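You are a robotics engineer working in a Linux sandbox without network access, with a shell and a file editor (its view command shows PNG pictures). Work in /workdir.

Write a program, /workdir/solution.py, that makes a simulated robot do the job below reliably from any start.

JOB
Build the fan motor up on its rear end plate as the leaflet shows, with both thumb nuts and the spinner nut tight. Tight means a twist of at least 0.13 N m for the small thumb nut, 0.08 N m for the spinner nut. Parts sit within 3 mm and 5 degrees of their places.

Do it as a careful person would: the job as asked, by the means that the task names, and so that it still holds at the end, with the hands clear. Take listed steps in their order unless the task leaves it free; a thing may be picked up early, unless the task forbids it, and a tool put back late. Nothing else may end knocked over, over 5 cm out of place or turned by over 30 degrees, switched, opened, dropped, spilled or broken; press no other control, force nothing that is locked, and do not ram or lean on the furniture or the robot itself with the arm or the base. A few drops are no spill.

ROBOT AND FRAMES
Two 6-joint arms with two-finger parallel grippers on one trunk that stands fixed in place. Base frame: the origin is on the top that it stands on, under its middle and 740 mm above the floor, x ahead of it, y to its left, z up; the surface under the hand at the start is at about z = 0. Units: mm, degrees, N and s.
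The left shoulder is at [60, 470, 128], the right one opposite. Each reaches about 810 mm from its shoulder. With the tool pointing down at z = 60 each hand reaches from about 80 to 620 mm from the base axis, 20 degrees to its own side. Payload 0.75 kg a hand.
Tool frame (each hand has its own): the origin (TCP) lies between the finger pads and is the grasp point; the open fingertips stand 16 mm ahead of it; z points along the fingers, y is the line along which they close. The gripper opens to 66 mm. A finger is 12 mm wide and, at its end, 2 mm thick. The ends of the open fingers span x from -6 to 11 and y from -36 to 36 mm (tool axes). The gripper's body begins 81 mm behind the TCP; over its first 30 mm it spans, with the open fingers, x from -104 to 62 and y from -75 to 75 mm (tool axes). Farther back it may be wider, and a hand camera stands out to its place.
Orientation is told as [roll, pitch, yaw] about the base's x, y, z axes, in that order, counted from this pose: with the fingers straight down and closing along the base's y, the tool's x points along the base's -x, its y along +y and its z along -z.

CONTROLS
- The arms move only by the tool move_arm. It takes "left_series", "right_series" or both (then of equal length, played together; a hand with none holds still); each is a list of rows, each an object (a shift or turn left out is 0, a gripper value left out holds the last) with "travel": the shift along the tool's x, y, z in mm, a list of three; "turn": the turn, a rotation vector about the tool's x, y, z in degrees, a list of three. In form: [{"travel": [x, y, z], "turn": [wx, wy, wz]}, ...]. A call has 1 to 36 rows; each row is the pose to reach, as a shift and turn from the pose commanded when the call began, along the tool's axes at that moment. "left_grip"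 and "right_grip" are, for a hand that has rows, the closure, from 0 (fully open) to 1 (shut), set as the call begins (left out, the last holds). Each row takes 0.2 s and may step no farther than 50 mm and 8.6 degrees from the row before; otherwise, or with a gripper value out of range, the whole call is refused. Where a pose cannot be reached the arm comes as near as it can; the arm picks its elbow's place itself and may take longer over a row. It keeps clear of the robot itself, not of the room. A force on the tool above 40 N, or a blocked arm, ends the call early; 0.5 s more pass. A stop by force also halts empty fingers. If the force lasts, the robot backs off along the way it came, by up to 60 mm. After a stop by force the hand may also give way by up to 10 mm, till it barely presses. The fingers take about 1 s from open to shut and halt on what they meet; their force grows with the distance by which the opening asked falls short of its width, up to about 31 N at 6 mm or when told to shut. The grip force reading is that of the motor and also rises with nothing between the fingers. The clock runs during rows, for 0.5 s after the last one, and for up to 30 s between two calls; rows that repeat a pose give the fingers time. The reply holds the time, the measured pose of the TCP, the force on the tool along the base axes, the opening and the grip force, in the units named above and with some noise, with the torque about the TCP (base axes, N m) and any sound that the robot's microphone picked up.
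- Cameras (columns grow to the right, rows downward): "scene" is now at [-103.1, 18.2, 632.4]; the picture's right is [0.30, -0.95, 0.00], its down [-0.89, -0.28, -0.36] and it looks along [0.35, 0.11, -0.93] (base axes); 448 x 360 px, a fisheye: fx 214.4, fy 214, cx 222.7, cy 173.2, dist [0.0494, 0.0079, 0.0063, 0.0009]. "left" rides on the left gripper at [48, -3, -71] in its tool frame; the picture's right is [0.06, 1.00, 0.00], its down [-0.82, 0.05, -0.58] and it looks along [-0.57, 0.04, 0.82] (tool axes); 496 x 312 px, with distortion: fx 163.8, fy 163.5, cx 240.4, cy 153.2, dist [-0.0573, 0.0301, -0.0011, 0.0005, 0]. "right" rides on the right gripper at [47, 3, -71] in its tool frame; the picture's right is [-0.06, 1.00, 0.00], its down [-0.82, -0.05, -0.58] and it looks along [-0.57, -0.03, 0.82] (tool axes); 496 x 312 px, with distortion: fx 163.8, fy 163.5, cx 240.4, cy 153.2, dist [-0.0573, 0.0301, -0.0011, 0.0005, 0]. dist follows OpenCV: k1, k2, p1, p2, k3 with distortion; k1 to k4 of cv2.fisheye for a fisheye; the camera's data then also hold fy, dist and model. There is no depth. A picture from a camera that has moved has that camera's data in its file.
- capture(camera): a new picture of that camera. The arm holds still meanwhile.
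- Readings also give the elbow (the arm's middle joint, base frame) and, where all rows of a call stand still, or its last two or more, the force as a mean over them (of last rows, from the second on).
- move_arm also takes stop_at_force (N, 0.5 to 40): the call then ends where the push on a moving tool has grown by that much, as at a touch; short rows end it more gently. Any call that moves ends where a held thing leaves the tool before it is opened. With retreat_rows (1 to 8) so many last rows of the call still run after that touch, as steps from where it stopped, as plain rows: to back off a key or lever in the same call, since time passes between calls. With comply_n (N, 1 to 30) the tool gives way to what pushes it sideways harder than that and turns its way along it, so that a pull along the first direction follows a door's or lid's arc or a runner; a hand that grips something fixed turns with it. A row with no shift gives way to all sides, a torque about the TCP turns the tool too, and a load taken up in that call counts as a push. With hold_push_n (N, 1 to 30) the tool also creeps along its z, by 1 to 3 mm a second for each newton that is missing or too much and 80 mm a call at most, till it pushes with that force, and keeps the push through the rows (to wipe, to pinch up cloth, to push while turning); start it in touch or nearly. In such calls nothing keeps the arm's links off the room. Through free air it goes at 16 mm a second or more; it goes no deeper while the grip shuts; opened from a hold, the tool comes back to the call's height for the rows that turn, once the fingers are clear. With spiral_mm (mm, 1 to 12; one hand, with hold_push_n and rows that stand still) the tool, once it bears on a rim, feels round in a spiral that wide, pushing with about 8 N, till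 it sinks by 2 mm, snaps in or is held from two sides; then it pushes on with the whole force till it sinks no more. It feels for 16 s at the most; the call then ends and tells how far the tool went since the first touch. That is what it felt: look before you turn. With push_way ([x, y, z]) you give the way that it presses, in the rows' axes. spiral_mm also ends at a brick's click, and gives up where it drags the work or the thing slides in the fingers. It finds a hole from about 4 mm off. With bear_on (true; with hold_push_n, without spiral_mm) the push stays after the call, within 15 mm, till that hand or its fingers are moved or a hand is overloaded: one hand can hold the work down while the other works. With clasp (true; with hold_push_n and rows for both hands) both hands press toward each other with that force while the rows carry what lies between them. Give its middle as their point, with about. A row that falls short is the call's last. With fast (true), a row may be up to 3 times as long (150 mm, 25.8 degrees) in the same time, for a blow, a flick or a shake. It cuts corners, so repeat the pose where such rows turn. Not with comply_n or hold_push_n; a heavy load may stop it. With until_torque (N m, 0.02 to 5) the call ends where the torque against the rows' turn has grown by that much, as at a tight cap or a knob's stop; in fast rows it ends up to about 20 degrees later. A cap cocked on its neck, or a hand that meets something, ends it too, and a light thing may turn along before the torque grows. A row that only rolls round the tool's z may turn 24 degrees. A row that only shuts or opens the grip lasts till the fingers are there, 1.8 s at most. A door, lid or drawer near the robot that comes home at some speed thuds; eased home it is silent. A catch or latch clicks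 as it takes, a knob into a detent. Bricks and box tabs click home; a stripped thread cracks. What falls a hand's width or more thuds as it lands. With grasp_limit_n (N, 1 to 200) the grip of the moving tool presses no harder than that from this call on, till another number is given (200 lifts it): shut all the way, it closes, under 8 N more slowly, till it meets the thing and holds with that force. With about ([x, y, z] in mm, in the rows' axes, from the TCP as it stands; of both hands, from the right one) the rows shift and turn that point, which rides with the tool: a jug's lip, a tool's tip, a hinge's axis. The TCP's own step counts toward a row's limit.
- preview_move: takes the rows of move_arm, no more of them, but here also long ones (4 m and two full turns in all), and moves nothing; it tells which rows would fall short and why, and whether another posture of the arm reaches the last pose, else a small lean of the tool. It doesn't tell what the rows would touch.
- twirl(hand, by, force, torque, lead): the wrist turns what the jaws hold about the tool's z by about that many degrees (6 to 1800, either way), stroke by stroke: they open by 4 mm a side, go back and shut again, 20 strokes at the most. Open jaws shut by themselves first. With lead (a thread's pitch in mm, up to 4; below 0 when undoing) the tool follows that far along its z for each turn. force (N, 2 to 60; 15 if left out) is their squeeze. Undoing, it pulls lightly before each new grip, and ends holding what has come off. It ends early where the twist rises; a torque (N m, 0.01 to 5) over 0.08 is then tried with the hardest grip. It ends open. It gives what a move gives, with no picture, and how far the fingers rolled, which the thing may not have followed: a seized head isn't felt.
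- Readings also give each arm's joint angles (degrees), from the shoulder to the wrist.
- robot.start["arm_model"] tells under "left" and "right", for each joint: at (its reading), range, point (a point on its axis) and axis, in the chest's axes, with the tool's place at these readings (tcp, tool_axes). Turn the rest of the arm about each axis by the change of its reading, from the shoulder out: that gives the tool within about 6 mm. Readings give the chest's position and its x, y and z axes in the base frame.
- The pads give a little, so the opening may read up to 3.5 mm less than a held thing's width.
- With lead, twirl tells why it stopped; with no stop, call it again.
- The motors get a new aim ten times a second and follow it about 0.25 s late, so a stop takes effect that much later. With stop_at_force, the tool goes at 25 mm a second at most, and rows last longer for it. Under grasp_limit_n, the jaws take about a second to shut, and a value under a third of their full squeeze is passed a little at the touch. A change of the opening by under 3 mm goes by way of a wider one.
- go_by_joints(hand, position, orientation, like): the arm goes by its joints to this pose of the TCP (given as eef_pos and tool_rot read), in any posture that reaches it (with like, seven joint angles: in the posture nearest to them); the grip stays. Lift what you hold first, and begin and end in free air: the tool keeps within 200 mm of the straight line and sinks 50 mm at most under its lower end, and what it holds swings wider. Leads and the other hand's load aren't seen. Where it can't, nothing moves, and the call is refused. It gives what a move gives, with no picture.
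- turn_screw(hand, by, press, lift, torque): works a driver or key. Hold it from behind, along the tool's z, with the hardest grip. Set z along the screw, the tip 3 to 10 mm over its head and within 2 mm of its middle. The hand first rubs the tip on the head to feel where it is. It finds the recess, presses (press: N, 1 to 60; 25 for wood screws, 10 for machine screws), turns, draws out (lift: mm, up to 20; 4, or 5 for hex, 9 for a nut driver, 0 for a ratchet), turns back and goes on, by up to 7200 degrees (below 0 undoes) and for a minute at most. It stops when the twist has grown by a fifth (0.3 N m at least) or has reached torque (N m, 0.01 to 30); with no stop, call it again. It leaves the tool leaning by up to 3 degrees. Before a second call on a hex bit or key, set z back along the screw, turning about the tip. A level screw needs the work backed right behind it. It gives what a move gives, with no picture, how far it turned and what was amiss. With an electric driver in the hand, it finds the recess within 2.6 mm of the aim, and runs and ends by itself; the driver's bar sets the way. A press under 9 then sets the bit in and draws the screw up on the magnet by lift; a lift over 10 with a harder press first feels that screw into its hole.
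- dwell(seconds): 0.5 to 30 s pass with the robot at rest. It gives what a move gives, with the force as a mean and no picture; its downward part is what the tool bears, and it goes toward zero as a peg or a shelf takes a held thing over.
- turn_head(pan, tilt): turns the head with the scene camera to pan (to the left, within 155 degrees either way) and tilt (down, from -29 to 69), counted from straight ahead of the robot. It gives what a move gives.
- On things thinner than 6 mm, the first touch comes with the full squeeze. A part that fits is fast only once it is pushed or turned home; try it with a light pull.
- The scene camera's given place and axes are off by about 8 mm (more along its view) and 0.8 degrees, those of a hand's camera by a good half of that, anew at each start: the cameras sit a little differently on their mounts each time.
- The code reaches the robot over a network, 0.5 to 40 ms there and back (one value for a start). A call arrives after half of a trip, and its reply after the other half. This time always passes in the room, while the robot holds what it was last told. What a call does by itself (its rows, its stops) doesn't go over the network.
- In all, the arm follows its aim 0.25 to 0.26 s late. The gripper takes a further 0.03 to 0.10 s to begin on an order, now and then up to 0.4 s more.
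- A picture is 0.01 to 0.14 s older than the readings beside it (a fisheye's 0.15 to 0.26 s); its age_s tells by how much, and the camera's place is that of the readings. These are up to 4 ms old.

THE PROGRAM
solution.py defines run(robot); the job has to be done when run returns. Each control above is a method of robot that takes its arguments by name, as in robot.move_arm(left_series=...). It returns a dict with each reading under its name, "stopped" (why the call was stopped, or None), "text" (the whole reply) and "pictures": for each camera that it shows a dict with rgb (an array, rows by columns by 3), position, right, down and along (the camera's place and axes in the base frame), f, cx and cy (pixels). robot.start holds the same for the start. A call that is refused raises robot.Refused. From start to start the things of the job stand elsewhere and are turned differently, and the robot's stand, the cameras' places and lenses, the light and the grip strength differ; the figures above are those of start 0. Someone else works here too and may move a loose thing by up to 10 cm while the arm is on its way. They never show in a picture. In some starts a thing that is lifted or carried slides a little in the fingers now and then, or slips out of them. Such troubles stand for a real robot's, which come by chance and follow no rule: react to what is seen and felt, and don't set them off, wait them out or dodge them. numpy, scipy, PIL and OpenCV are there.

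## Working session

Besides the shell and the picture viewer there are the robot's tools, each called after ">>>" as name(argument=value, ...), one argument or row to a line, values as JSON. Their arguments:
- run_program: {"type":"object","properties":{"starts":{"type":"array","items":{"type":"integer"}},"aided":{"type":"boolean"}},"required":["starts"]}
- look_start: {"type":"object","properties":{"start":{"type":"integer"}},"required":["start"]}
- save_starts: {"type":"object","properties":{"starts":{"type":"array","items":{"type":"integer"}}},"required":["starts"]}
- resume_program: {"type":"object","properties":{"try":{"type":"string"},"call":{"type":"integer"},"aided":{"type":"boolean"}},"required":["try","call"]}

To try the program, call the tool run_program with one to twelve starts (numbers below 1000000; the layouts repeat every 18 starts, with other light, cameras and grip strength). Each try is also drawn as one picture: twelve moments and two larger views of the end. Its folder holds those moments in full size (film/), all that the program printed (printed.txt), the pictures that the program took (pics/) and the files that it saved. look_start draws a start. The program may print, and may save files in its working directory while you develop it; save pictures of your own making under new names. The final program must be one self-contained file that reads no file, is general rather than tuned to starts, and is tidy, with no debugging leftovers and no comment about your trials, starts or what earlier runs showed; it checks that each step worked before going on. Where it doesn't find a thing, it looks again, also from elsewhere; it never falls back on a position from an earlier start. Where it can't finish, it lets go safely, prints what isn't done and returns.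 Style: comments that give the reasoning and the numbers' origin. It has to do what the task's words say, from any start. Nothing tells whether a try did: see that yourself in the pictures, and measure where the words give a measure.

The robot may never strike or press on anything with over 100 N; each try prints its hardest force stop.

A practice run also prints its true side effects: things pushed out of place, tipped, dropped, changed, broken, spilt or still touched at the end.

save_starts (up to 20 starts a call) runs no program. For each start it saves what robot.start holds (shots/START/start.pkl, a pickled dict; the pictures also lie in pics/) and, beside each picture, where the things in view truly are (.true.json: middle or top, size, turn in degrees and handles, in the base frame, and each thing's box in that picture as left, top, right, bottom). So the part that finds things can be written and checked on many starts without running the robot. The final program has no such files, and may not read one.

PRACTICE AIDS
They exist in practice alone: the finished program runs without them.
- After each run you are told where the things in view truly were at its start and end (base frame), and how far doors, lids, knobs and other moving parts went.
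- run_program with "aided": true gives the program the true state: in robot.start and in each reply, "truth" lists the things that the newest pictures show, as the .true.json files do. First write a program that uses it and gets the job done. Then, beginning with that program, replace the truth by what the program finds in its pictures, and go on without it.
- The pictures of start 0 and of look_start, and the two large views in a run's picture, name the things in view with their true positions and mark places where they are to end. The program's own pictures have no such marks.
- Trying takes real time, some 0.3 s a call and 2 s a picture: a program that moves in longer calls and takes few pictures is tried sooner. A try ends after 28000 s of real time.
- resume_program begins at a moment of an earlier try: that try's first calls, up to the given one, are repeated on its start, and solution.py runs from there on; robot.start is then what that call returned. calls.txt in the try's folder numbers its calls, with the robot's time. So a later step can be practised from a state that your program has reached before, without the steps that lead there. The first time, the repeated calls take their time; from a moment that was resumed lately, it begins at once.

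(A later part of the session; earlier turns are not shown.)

```bash
cd /workdir && cat src/m_build.py && wc -l src/*
```

```text
# ------------------------------------------------------------------ building

TURNS = 6           # from where a thread takes to the nut's seat


@dataclass
class Screwing:
    """How a kind of nut is turned."""
    yaw: float      # the hand's at the start of a stroke, against the rear plate
    sweep: float    # of one stroke
    tips: float     # the fingertips above the nut's seat
    tight: float    # the job's twist (N m)
    aim: float      # that, with a margin for the readings' noise


# At a stud the fingers meet the shaft beyond 30 degrees either way; on the shaft the wrist's range is the limit.
SCREWING = {NUT: Screwing(WORK_YAW + 30, 60, 8, 0.13, 0.20), SPINNER: Screwing(90, 288, 3.5, 0.08, 0.15)}


def next_aim(misses, catch):
    """Where a part is the most likely to go onto its post, given the places where it did not (mm off the aim)."""
    steps = np.arange(-4, 4.1, 0.25)
    grid = np.array([(x, y) for x in steps for y in steps])

    def goes_on(places):
        return 1 / (1 + np.exp((np.linalg.norm(places[:, None] - grid, axis=2) - catch) / 0.3))

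    # The aim is off by some 0.85 mm as a rule, and now and then by 2 mm.
    chance = sum(weight * np.exp(-(grid**2).sum(1) / (2 * spread**2)) for weight, spread in [(1, 0.85), (0.05, 2)])
    chance *= np.prod(1 - 0.85 * goes_on(np.reshape(misses, (-1, 2))), axis=0)
    return grid[np.argmax(goes_on(grid) @ chance)]


class Assembly(Handling):
    """Puts the parts on the rear end plate, one by one."""

    def __init__(self, robot):
        super().__init__(robot)
        self.done = []
        self.brought = False        # whether the part of the present step may be on the motor
        self.bias = np.zeros(3)     # from where the posts are reckoned to be to where the hand's camera sees them

    def mounting_axes(self, step):
        """The hand's axes with which a part can be put in its place: a list of choices for each way to hold it."""
        if step.kind.square:
            choices = [(0, 180), (-90, 90)]
        elif step.thread:
            choices = [[SCREWING[step.kind].yaw]]
        else:
            choices = [WORK_YAW + np.array([0, -12, 12])]
        return [[self.bench.built[0].axes @ tool_axes(yaw) for yaw in yaws] for yaws in choices]

    def mounting_room(self, step, axes, things):
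        tip = self.bench.place_of(step).at(z=step.kind.grip)
        if not self.left.reaches(tip, axes):
            return -np.inf
        return min([40.0] + [clearance(tip, axes, FULL_OPENING, thing.cloud()) for thing in things])

    def make_room(self, step):
        """Moves away the parts that would hinder a step, or that it would put out of the fingers' reach."""
        bench = self.bench
        for thing in list(bench.loose):
            # A front plate that does not lie flat on the table may hide other parts, or pin them down.
            if thing.kind is PLATE and (thing.tilt() > 1 or thing.position[2] > 4):
                self.shift(thing)
                self.survey(thing.position)
        place = bench.place_of(step)
        for thing in list(bench.loose):
            if thing.kind is not step.kind and np.linalg.norm((thing.position - place.position)[:2]) < 150:
                hinders = any(-np.inf < max(self.mounting_room(step, axes, [thing]) for axes in choices) < 5
                              for choices in self.mounting_axes(step))
                if not hinders and step.kind.large:
                    now, then = self.best_grasp(thing), self.best_grasp(thing, [place])
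                    hinders = now is not None and now.room > 0 and (then is None or then.room < min(now.room - 1, 4)
                                                                    or now.direct > then.direct)
                if hinders:
                    note("in the way", thing)  #dev
                    self.shift(thing)

    def fetch(self, kind):
        """Gets a part into the left hand, gripped from straight above."""
        thing = self.part(kind)
        for _ in range(3):
            grasp = self.best_grasp(thing)
            self.pick(thing, grasp)
            # The impeller needs a wide spot. If there is none, a leaning hand does as well on top of the motor.
            if grasp.direct or (kind is IMPELLER and grasp.arm is self.left and not self.free_spot(self.left)):
                return
            thing = self.set_down(grasp.arm)
        raise Trouble(f"the {kind.name} cannot be gripped from above")

    def line_up(self, step, axes):
        """Brings the held part over its post, and measures both. Returns the hand's axes that set the part straight."""
        arm, fixture = self.left, self.bench.built[0]
        self.travel(arm, *arm.pose_for(fixture.at(*step.at, step.entries[0] + 14) + self.bias, axes))
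        view = self.examine(arm)
        if step.entries[0] >= STUD_TOP:
            post = Thing(POST, fixture.at(*step.at, SHAFT_TOP if step.at == CENTRE else STUD_TOP) + self.bias)
            others = [thing for thing in self.bench.built if thing.kind is not ROTOR] + [arm.carried()]
            # One picture tells well where an upright post is sideways, but not how far away it is.
            seen, share = fit(post, [view], [0, 0.9, 0, 0, 0, 0], others, arm.axes, (2.5, 2, 1.5, 1, 1))
            self.bias += 0.8 * (seen.position - post.position) * (share > 0.5)
            note("post", (seen.position - post.position) @ arm.axes, share, self.bias)  #dev
        if step.kind.square:
            return fixture.axes @ about_z(180 * round((arm.carried().yaw() - fixture.yaw()) / 180)) @ arm.held.axes.T
        return arm.upright(axes) if step.kind is ROTOR else axes

    def insert(self, step, axes):
        """Lowers the held part into its place, or, if it is a nut, starts its thread.

        Where it catches on the way, it is lifted a little and tried somewhat aside."""
        arm, fixture, misses = self.left, self.bench.built[0], []
        entries = [fixture.at(z=entry)[2] for entry in step.entries]
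        # Fingertips that reach below a part's foot land first.
        rest = fixture.at(z=step.seat + step.thread + max(0, -step.kind.grip))[2]
        for tries in (4, 8, 12):
            axes, height = self.line_up(step, axes), entries[0]
            place, self.brought = (fixture.at(*step.at) + self.bias)[:2], True
            while len(misses) < tries:
                off = arm.settle(*arm.pose_for(np.r_[place + next_aim(misses, step.catch), height + 3], axes))
                note("over", off, next_aim(misses, step.catch))  #dev
                ahead = [entry for entry in entries if entry < height - 15]
                height = self.lower(arm, ahead[0] + 8 if ahead else rest - 4)
                aside = arm.carried().position[:2] - place
                note("low", height - rest, aside, arm.look() and "")  #dev
                if ahead and height < ahead[0] + 11:
                    height = ahead[0]
                    continue
                # Heights are known to about 1 mm.
                if height < rest + min(2.3 + 0.2 * len(misses), step.slack):
                    if not step.thread:
                        return
                    arm.roll(60)
                    if arm.tug():
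                        return
                    height = entries[0]
                misses.append(aside)
        raise Trouble(f"the {step.kind.name} would not go into its place")

    def mount(self, step):
        """Puts the held part on the motor and lets it go."""
        arm, bench = self.left, self.bench
        choices = [axes for each in self.mounting_axes(step) for axes in each
                   if not step.kind.square or abs((bench.built[0].axes.T @ axes @ arm.held.axes.T)[0, 0]) > 0.7]
        axes = max(choices, key=lambda axes: min(self.mounting_room(step, axes, bench.loose), 8))
        self.insert(step, arm.upright(axes) if step.kind is IMPELLER else axes)
        arm.relax()
        self.release(arm, 7 if step.thread else 11)

    # Screwing

    def block_impeller(self):
        """Puts the right hand's shut fingers between two blades, and returns the poses of their way back."""
        arm, impeller = self.right, self.bench.built[-1]
        gap = -75 + wrap(blade_gap(self.left.look(), impeller) + 75, 72)
        # Nearly level and with its camera up, the hand keeps below the left one and above the table.
        axes = about_z(np.clip(gap, -90, -55)) @ tool_axes(0, 70)
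        tip = impeller.at(z=-3) + 46 * about_z(gap)[:, 0]
        way = [(np.array([330.0, -200, 200]), tool_axes(-80)), (tip - 50 * axes[:, 2], axes)]
        self.out.add(arm)
        arm.go(*way, opening=0, rest=2)
        note("blocker", gap, arm.look() and arm.q)  #dev
        arm.go((tip, axes), step=10, rest=2)
        note("blocked", arm.tip - tip, arm.look() and arm.reply["right_force"])  #dev
        return way[::-1]

    def regrip(self, step, axes):
        """Opens the fingers round a nut and turns them back, to the start of a stroke."""
        arm = self.left
        tip = self.bench.place_of(step).at(z=SCREWING[step.kind].tips) + self.bias + axes @ OFF_AXIS
        arm.roll_to(axes, wait=2, opening=step.kind.width + 7)
        if arm.tip[2] > tip[2] + 15:
            arm.settle(tip + 22 * UP, axes, 1.2)
        if abs(arm.tip - tip).max() > 2.2:
            note("resettle", arm.tip - tip, quiet=True)  #dev
            arm.settle(tip, axes, 1.0, rise=5)

    def spin_down(self, step):
        """Turns a nut down its thread in quick strokes, to just short of its seat."""
        arm, how, width = self.left, SCREWING[step.kind], step.kind.width
        axes = self.mounting_axes(step)[0][0]
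        for stroke in range(int((360 * TURNS - 60) / how.sweep)):
            self.regrip(step, axes)
            reading = arm.roll(how.sweep, pace=21, wait=2, opening=width - 8)
            note("stroke", stroke, reading, arm.opening, arm.tip - self.bench.place_of(step).position, stroke % 8 == 0 and arm.look() and "", quiet=True)  #dev
            if abs(arm.opening - width) > 3:
                raise Trouble(f"the {step.kind.name} is not between the fingers")

    def tighten(self, how):
        """Turns a nut in small steps till the twist is as aimed at, or the stroke is over. Returns the twist."""
        arm = self.left
        # With open fingers the reading is the wrist's own friction.
        idle = [arm.roll(1.2) for _ in range(7)][1:]
        arm.rest(1, opening=0)
        twists = []
        while len(twists) < 4 or (np.mean(twists[-3:]) < how.aim and 3 * len(twists) < min(how.sweep, 130) - 10):
            twists.append(arm.roll(3) - np.mean(idle))
            if len(twists) % 3 == 1: arm.look()  #dev
        note("tighten", np.round(idle, 2), np.round(twists, 2), arm.opening, arm.reply["left_grip_force"], arm.look() and "")  #dev
        note("again", [arm.roll(0.01) for _ in range(4)])  #dev
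        return np.mean(twists[-4:])

    def screw(self, step):
        """Turns a nut down its thread and makes it tight."""
        how, axes = SCREWING[step.kind], self.mounting_axes(step)[0][0]
        self.spin_down(step)
        for _ in range(4):
            self.regrip(step, axes)
            twist = self.tighten(how)
            if twist > how.tight:
                break
        self.regrip(step, axes)
        return twist

    def fasten(self, step):
        way_back = []
        try:
            if step.kind is SPINNER:
                way_back = self.block_impeller()
            twist = self.screw(step)
            print(f"The {step.kind.name} took a twist of {twist:.2f} N m.")
        finally:
            self.left.rest(3, opening=step.kind.width + 7)
            if way_back:
                self.right.go(*way_back)
                self.park(self.right)

    # Checking

    def look_at(self, step):
        """A picture of a step's place from above, between the open fingers."""
        arm, fixture = self.left, self.bench.built[0]
        above = fixture.at(*step.at, max(115, step.entries[0] + 12 + step.kind.height * (step.kind is SPINNER)))
        if np.linalg.norm((arm.tip - above)[:2]) < 8:
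            arm.go((np.r_[arm.tip[:2], above[2]], arm.axes), step=20)
        else:
            self.travel(arm, above, self.mounting_axes(step)[0][0])
        arm.rest(3, opening=FULL_OPENING)
        return arm.look()

    def is_on(self, step, view):
        bench, place = self.bench, self.bench.place_of(step)
        seen, score = search(place, [view], 2.5, others=bench.built, heights=np.arange(0, step.thread + 1))
        seen, share = fit(seen, [view], [1, 1, 0.5, 1, 1, 1], bench.built)
        note("inspect", step.kind.name, seen.position - place.position, seen.tilt(), score, share, colour_misfit(seen, [view]))  #dev
        # A bearing's rings look like those of what it sits on, so it has to score higher.
        return score > (0.58 if step.kind is BEARING else 0.43)

    def attempt(self, step):
        """One go at a step. After a trouble it goes on from where the part has got to."""
        if self.recover() or not self.brought or not self.is_on(step, self.look_at(step)):
            self.brought = False
            self.make_room(step)
            self.fetch(step.kind)
            self.mount(step)
        if step.thread:
            self.fasten(step)
        if not self.is_on(step, self.look_at(step)):
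            self.unsure = self.bench.built[0].position
            raise Trouble(f"the {step.kind.name} is not in its place")
        self.bench.built.append(self.bench.place_of(step))
        self.bench.wanted.remove(step.kind)

    def build(self):
        self.first_survey()
        for step in STEPS:
            note("STEP", step.kind.name)  #dev
            self.brought = False
            for _ in range(6):
                try:
                    self.attempt(step)
                    break
                except Trouble as trouble:
                    print(f"Trying again, as {trouble}.")
                    note("TROUBLE", str(trouble), self.left.look() and "")  #dev
            else:
                raise Trouble(f"the {step.kind.name} could not be fitted")
            self.done.append(step)

    def leave(self):
        """Lets go of anything held, on a free spot if it can, and takes both hands away."""
        for arm in (self.left, self.right):
            with suppress(Trouble):
                if arm.held is not None:
                    self.set_down(arm)
            if arm.held is not None:
                arm.sink(0, 4.5)
                arm.relax()
                self.release(arm)
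            if arm in self.out:
                self.park(arm)
   11 src/a_head.py
  115 src/b_kin.py
   97 src/c_view.py
  140 src/d_calib.py
  158 src/e_shapes.py
   90 src/f_edges.py
   98 src/g_parts.py
  215 src/h_arm.py
   38 src/i_room.py
  166 src/j_find.py
  133 src/k_bench.py
  307 src/l_job.py
  293 src/m_build.py
   16 src/n_run.py
 1877 total
```

```bash
cd /workdir && cat src/h_arm.py && cat exp/brake3.py
```

```text
# ---------------------------------------------------------------------- arms

# Friction holds each joint back by about this much (degrees) on its way.
SLACK = np.array([0.27, 0.55, 0.45, 0.3, 0.12, 0.27])
STRAIGHTEST = 26.0          # the elbow's reading; at 11 degrees the arm is stretched out


class Trouble(Exception):
    """A step did not work."""


class Arm:
    """Moves one arm by the true pose of its fingertips, making up for friction and sag."""

    def __init__(self, robot, side):
        self.robot, self.side, self.errors = robot, side, Errors(side)
        self.lead = np.zeros(6)         # how far each joint's command is ahead of the joint
        self.held = None                # the thing in the fingers, told in the frame of their tips
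        self.read(robot.start)

    def read(self, reply):
        roll, pitch, yaw = reply[self.side + "_tool_rot"]
        self.q = inverse(self.side, np.array(reply[self.side + "_eef_pos"]), tool_axes(yaw, pitch, roll))
        position, self.axes = self.errors.tool(self.q)
        self.tip = position + self.axes @ TIP
        self.opening = reply[self.side + "_grip_width"]
        self.reply = reply
        return reply

    def joints(self, tip, axes):
        return self.errors.joints(tip - axes @ TIP, axes)

    def at_ease(self, q):
        """Whether the elbow is neither stretched out nor folded onto the arm's foot, and stays over the table.

        A wall may stand beside its left edge, so the left upper arm (300 mm) may lean 60 mm that way."""
        return STRAIGHTEST < q[2] < 146 and (self.side == "right" or np.prod(np.sin(np.radians(q[:2]))) > -0.2)

    def reaches(self, tip, axes):
        """Whether the pose can be had at ease, with the wrist clear of its stops."""
        q = self.joints(tip, axes)
        return self.at_ease(q) and abs(q[3]) < 80 and 15 < q[4] < 122 and abs(q[5]) < 165

    def leaned(self, tip, axes):
        """These axes, leaning to or from the shoulder as far as it takes to be at ease at the point."""
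        outward = (tip - shoulder(self.side)) * [1, 1, 0]
        hinge = np.cross(outward, UP) / np.linalg.norm(outward)
        choices = (turn(angle * hinge) @ axes for angle in sorted(range(-42, 43, 2), key=abs))
        return next((choice for choice in choices if self.at_ease(self.joints(tip, choice))), axes)

    def draw_in(self):
        """An arm that is stretched out cannot be steered along lines, so it is bent by its joints."""
        if self.q[2] < STRAIGHTEST:
            position, axes = forward(self.side, self.q)
            inward = (shoulder(self.side) - position) * [1, 1, 0]
            position = position + 80 * inward / np.linalg.norm(inward)
            like = np.insert(inverse(self.side, position, axes), 2, 0)
            self.read(self.robot.go_by_joints(hand=self.side, position=position.tolist(), like=like.tolist(),
                                              orientation=list(self.reply[self.side + "_tool_rot"])))
            self.lead = np.zeros(6)

    def command(self, q, lead):
        """The commanded pose that leaves the joints at q; the shoulder and elbow sag by half a degree."""
        return forward(self.side, q + lead - np.array([0, 0.45, 0.45, 0, 0, 0]) * gravity(self.side, q))

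    def rows(self, poses):
        start, start_axes = self.command(self.q, self.lead)
        rows = [np.zeros(6)]
        for position, axes in poses:
            row = np.r_[(position - start) @ start_axes, turn_between(start_axes, axes) @ start_axes]
            # A row may step 50 mm and 8.6 degrees at most.
            far = np.linalg.norm(row[:3] - rows[-1][:3]) / 49
            wide = np.linalg.norm(turn_between(turn(rows[-1][3:]), turn(row[3:]))) / 8.4
            rows += list(np.linspace(rows[-1], row, int(max(far, wide)) + 2)[1:])
        return [{"travel": row[:3].tolist(), "turn": row[3:].tolist()} for row in rows[1:]]

    def send(self, rows, opening=None, **options):
        options[self.side + "_series"] = rows
        if opening is not None:
            options[self.side + "_grip"] = float(np.clip(1 - opening / FULL_OPENING, 0, 1))
        self.read(self.robot.move_arm(**options))
        if self.reply["stopped"]:
            self.lead = np.zeros(6)     # a stop sets the command to where the arm is
            raise Trouble(self.reply["stopped"])

    def follow(self, path, **options):
        """Goes through a list of joint angles, each joint's command leading by its friction."""
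        # 26 rows turn by less than half a circle, so their rotation vectors do not flip.
        for first in range(0, len(path), 26):
            lead, start, last, poses = self.lead, self.q, self.q, []
            for q in path[first:first + 26]:
                lead, last = np.where(abs(q - last) > 0.03, np.sign(q - last) * SLACK, lead), q
                poses.append(self.command(q, lead))
            self.send(self.rows(poses), **options)
            # Where a joint stops is partly chance, so only half of its miss is put down to the command.
            blame = np.where(abs(last - start) > 0.3, 0.5, 0)
            self.lead = np.clip(lead - (1 - blame) * (self.q - last), -2 * SLACK, 2 * SLACK)

    def path(self, poses, step=35.0):
        """Joint angles along straight lines through the poses (tip, axes), a row apart."""
        path, tip, axes = [], self.tip, self.axes
        for next_tip, next_axes in poses:
            turning = turn_between(axes, next_axes)
            if abs(turning[2]) > 60:
                # The wrist has stops, so a wide turn goes the way that its joint can.
                rolled = (self.joints(next_tip, next_axes) - self.joints(tip, axes))[5] * SIGN[self.side]
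                if rolled * turning[2] < 0:
                    turning = turning * (1 - 360 / np.linalg.norm(turning))
            count = int(max(1, np.ceil(np.linalg.norm(next_tip - tip) / step), np.ceil(np.linalg.norm(turning) / 6.5)))
            for part in np.arange(1, count + 1) / count:
                point = tip + (next_tip - tip) * part
                path.append(self.joints(point, self.leaned(point, turn(turning * part) @ axes)))
            tip, axes = next_tip, next_axes
        return path

    def go(self, *poses, step=35.0, rest=1, **options):
        path = self.path(poses, step)
        self.follow(path + path[-1:] * rest, **options)
        if np.linalg.norm(self.tip - poses[-1][0]) > 15:
            self.lead = np.zeros(6)
            raise Trouble(f"the {self.side} hand fell short of its pose")

    def rest(self, rows=2, **options):
        self.send([{"travel": [0, 0, 0]}] * rows, **options)

    def roll(self, angle, pace=23.5, wait=0, **options):
        """Turns the hand about its own axis, clockwise as seen from above, after waiting for some rows.

        Returns the torque against the turn, with the wrist's friction in it."""
        count, before = int(abs(angle) / pace) + 1, self.q
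        steps = [0] * wait + [angle * i / count for i in range(1, count + 1)] + [angle]
        self.send([{"turn": [0, 0, float(step)]} for step in steps], **options)
        self.lead = np.r_[(self.lead + before - self.q)[:5], np.sign(self.q - before)[5] * SLACK[5]]
        return self.reply[self.side + "_moment"][2]

    def roll_to(self, axes, **options):
        self.roll(SIGN[self.side] * (self.q - self.joints(self.tip, axes))[5], **options)

    def borne(self):
        """The upward force on the hand. Sinking through free air it reads 1 to 4 N, which is friction."""
        return self.reply[self.side + "_force"][2]

    def settle(self, tip, axes, tolerance=0.7, tries=5, rise=7.0):
        """Comes down onto a pose. Joints that stick cannot be nudged, so a miss means a new approach."""
        goal = self.joints(tip, axes)
        above = self.joints(tip + rise * UP, axes)
        way = np.r_[1, 1, 1, 1, np.sign(goal - above)[4], 1]
        # Joints that the descent does not move are backed off by enough to take up their slack.
        above = goal - way * np.maximum(way * (goal - above), [0.2, 0.4, 0.4, 0.6, 0.4, 0.8])
        for attempt in range(tries):
            poses = [self.command(above, -way * SLACK)] * 2
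            poses += [self.command(goal + (above - goal) * left, way * SLACK) for left in (0.75, 0.5, 0.25, 0, 0)]
            self.send(self.rows(poses))
            off = self.tip - tip
            touches = off[2] > 2.5 and self.borne() > 6
            self.lead = way * SLACK - (self.q - goal) * (1 if touches else 0.5 if attempt else 0.3)
            if touches or (np.hypot(off[0], off[1]) < tolerance and abs(off[2]) < 2 * tolerance):
                break
        return off

    def strain(self, path, lead, **options):
        """Commands joint angles that the arm may be kept from. What it falls short by stays in the lead."""
        self.send(self.rows([self.command(q, lead) for q in path]), **options)
        self.lead = path[-1] + lead - self.q

    def relax(self, **options):
        """Takes the strain off: the command goes to where the arm is, and friction keeps the arm there."""
        self.strain([self.q], np.zeros(6), **options)

    def sink(self, height, step):
        """Lowers the fingertips, step by step, to a height or till something stops them.

        The joints give by 1.2 mm for each newton, so what stops the hand is pressed with a few newtons only."""
        aim, axes, lead, extra = self.tip, self.axes, np.clip(self.lead, -SLACK, SLACK), 0
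        while self.tip[2] > height + 1.5:
            before = self.tip[2]
            # Sideways the aim gives way to what guides the hand.
            aim = np.r_[(aim + self.tip)[:2] / 2, max(before - step, height - 1) - extra]
            goal = self.joints(aim, axes)
            change = goal - self.joints(aim + UP, axes)
            lead = np.where(abs(change) > 0.02, np.sign(change) * SLACK, lead)
            self.strain([goal], lead)
            note("sink", self.tip - aim, self.tip[2], self.reply[self.side + "_force"], quiet=True)  #dev
            if before - self.tip[2] < 1.0:
                # Joints that merely stick come loose with a little more push.
                if self.borne() > 6.5 or extra > 4:
                    break
                extra += 1.5

    def tug(self):
        """Pulls upward with about 6 N. Tells whether the hand is held back."""
        self.relax()
        height, goal = self.tip[2], self.joints(self.tip + 7 * UP, self.axes)
        self.strain([goal] * 2, np.where(abs(goal - self.q) > 0.1, np.sign(goal - self.q) * SLACK, 0))
        risen = self.tip[2] - height
        note("tug", risen, self.reply[self.side + "_force"])  #dev
        self.relax()
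        return risen < 3.5

    def carried(self):
        return self.held.out_of(self.tip, self.axes)

    def upright(self, axes):
        """These axes, leaning as it takes to hold the thing upright."""
        return Rotation.align_vectors(UP, axes @ self.held.axes[:, 2])[0].as_matrix() @ axes

    def pose_for(self, foot, axes):
        """The hand's pose with these axes that puts the held thing's foot at a point."""
        return foot - axes @ self.held.position, axes

    def look(self):
        picture = self.robot.capture(camera=self.side)["pictures"][self.side]
        return View(picture, self.errors, self.q, self.opening)
def true_of(arm, name, near, r=12):
    ts = [t for t in arm.reply.get("truth") or [] if t["name"] == name and np.linalg.norm(np.array(t["centre"][:2]) - near[:2]) < r and t["centre"][2] > 60]
    return (*ts[0]["centre"], ts[0]["yaw"], ts[0].get("tilt", 0)) if ts else (np.nan,) * 5


def phase(job):
    place = job.bench.built[0].position
    return true_of(job.left, "spinner nut", place)[3] - true_of(job.left, "motor rotor", place)[3]


def push(arm, way):
    """Strains in a few steps; returns the mean force."""
    q0, q = arm.q, arm.joints(arm.tip + way, arm.axes)
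    arm.strain([q0 + (q - q0) * k for k in (0.3, 0.6, 0.85, 1, 1, 1)], np.zeros(6))
    return np.array(arm.reply[arm.side + "_force"])


def fasten(self, step):
    arm, right, fx = self.left, self.right, self.bench.built[0]
    arm.look()
    state = {"left": 2160 - 59.5, "last": phase(self)}

    def track(turned):
        now = phase(self)
        if np.isfinite(now) and np.isfinite(state["last"]):
            state["left"] += wrap(now - state["last"] + turned / 2) - turned / 2
        state["last"] = now
        return state["left"]
    way_back = self.block_impeller()
    home = right.tip, right.axes
    axes = self.mounting_axes(step)[0][0]
    for k in range(10):
        self.regrip(step, axes)
        if k == 0:
            arm.look()
        arm.roll(288, pace=21, wait=2, opening=step.kind.width - 8)
        note("down", track(288), true_of(arm, "spinner nut", fx.position))
        if state["left"] < 30 and k > 6:
            break
    inward = (shoulder("left") - fx.position) * [1, 1, 0]
    inward /= np.linalg.norm(inward)
    toward = (fx.position - right.tip) * [1, 1, 0]
    toward /= np.linalg.norm(toward)
    mid = np.degrees(np.arctan2(-inward[1], -inward[0])) + 90

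    def stroke(side=0, down=0, radial=0, blade=0, sweep=60):
        axes = tool_axes(mid + sweep / 2)
        self.regrip(step, axes)
        off = arm.tip - self.bench.place_of(step).at(z=3.5) - self.bias - axes @ OFF_AXIS
        arm.rest(1, opening=0)
        before, FL, FR, r0 = state["left"], 0, 0, right.tip
        try:
            if radial or blade:
                FR = push(right, radial * toward - blade * UP)
            if side or down:
                FL = push(arm, side * inward - down * UP)
            ms = [arm.roll(sweep * 0.7, pace=8)] + [arm.roll(sweep * 0.1) for _ in range(3)]
        except Trouble as t:
            ms = str(t)[:40]
        note("B", (side, down, radial, blade, sweep), before, track(sweep), ms, FL, FR, right.tip - r0, off, arm.opening,
             [true_of(arm, name, fx.position)[4] for name in ("motor rotor", "fan impeller")], true_of(arm, "fan impeller", fx.position)[3])
        if radial >= 24 or blade >= 16:
            arm.look(); right.look()
        arm.relax()
        if radial or blade:
            right.relax()

    def left_down():
        for down in (12, 24, 34):
            stroke(down=down)
        stroke(down=34, sweep=-30)

    def left_side():
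        for side, down in ((10, 0), (17, 0), (24, 0), (24, 18)):
            stroke(side, down)
        stroke(24, 18, sweep=-30)

    def right_radial():
        for radial, side, down in ((10, 0, 0), (17, 0, 0), (24, 0, 0), (32, 0, 0), (24, 10, 15)):
            stroke(side, down, radial)
        stroke(10, 15, 24, sweep=-30)

    def right_blade():
        for blade in (10, 20):
            stroke(radial=14, blade=blade)
    stroke()
    order = int(fx.position[1] / 50) % 3
    for mechanism in [(left_down, left_side, right_radial, right_blade), (left_down, right_radial, left_side, right_blade), (left_down, right_blade, right_radial, left_side)][order]:
        mechanism()
    arm.rest(3, opening=step.kind.width + 7)
    right.go(*way_back)
    self.park(right)


ATTEMPT = Assembly.attempt


ZERO = [0]


def nut_phase(job, step):
    return true_of(job.left, "small thumb nut", job.bench.place_of(step).position)[3]


def mount(self, step, mount=Assembly.mount):
    mount(self, step)
    if step.kind is NUT:
        ZERO[0] = nut_phase(self, step) + 59.5
        note("zero", ZERO[0])


def nut_stroke(self, step, sweep, dx, pace, limit, shove=0, grip=200, tips=0.5):
    arm = self.left
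    axes = tool_axes(self.bench.built[0].yaw() + WORK_YAW + sweep / 2)
    tip = self.bench.place_of(step).at(z=tips) + self.bias + axes @ [dx, 0, 0]
    arm.rest(2, opening=step.kind.width + 9, grasp_limit_n=200)
    arm.roll_to(axes)
    for _ in range(3):
        off = arm.settle(tip, axes, 0.9, tries=3, rise=4)
        if off[2] < 3:
            break
        note("on top", off)
        arm.go((tip + 25 * UP, axes))
        arm.settle(tip + 20 * UP, axes, 1.0)
    arm.look()
    arm.rest(1, opening=0, grasp_limit_n=grip)
    before, width, stop = wrap(nut_phase(self, step) - ZERO[0]), arm.opening, ""
    try:
        if shove:
            push(arm, -shove * tool_axes(self.bench.built[0].yaw() + WORK_YAW)[:, 0])
        force, m0, q0, w1 = arm.reply["left_force"], arm.reply["left_moment"][2], arm.q[5], arm.opening
        arm.roll(sweep, pace=pace, until_torque=limit)
    except Trouble as t:
        stop = str(t)[:160]
    note("N", (dx, pace, limit, shove, grip), before, wrap(nut_phase(self, step) - ZERO[0]), abs(arm.q[5] - q0), m0, arm.reply["left_moment"][2],
         force, arm.reply["left_grip_force"], (width, w1, arm.opening), off @ axes, (arm.tip - tip) @ axes, stop)
    arm.relax()


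def fasten2(self, step):
    if step.kind is SPINNER:
        return fasten(self, step)
    self.spin_down(step)
    if step is STEPS[12]:
        for limit in (0.06, 0.08, 0.10, 0.115, 0.13, 0.145, 0.16):
            nut_stroke(self, step, 26, 2.5, 1.0, limit)
    else:
        for dx, shove, grip in [(2.5, 0, 26)] * 3 + [(6.5, 0, 26), (7.5, 7, 26), (8.5, 13, 26), (8.5, 18, 26), (2.5, 0, 200), (8, 13, 200)]:
            nut_stroke(self, step, 26, dx, 3, 0.15 if grip < 200 else 0.2, shove, grip)
    self.left.rest(3, opening=step.kind.width + 9, grasp_limit_n=200)


def attempt2(self, step):
    if NOW[0] > 2000:
        raise Trouble("dev time limit")
    ATTEMPT(self, step)


Assembly.fasten, Assembly.attempt, Assembly.mount = fasten2, attempt2, mount
```

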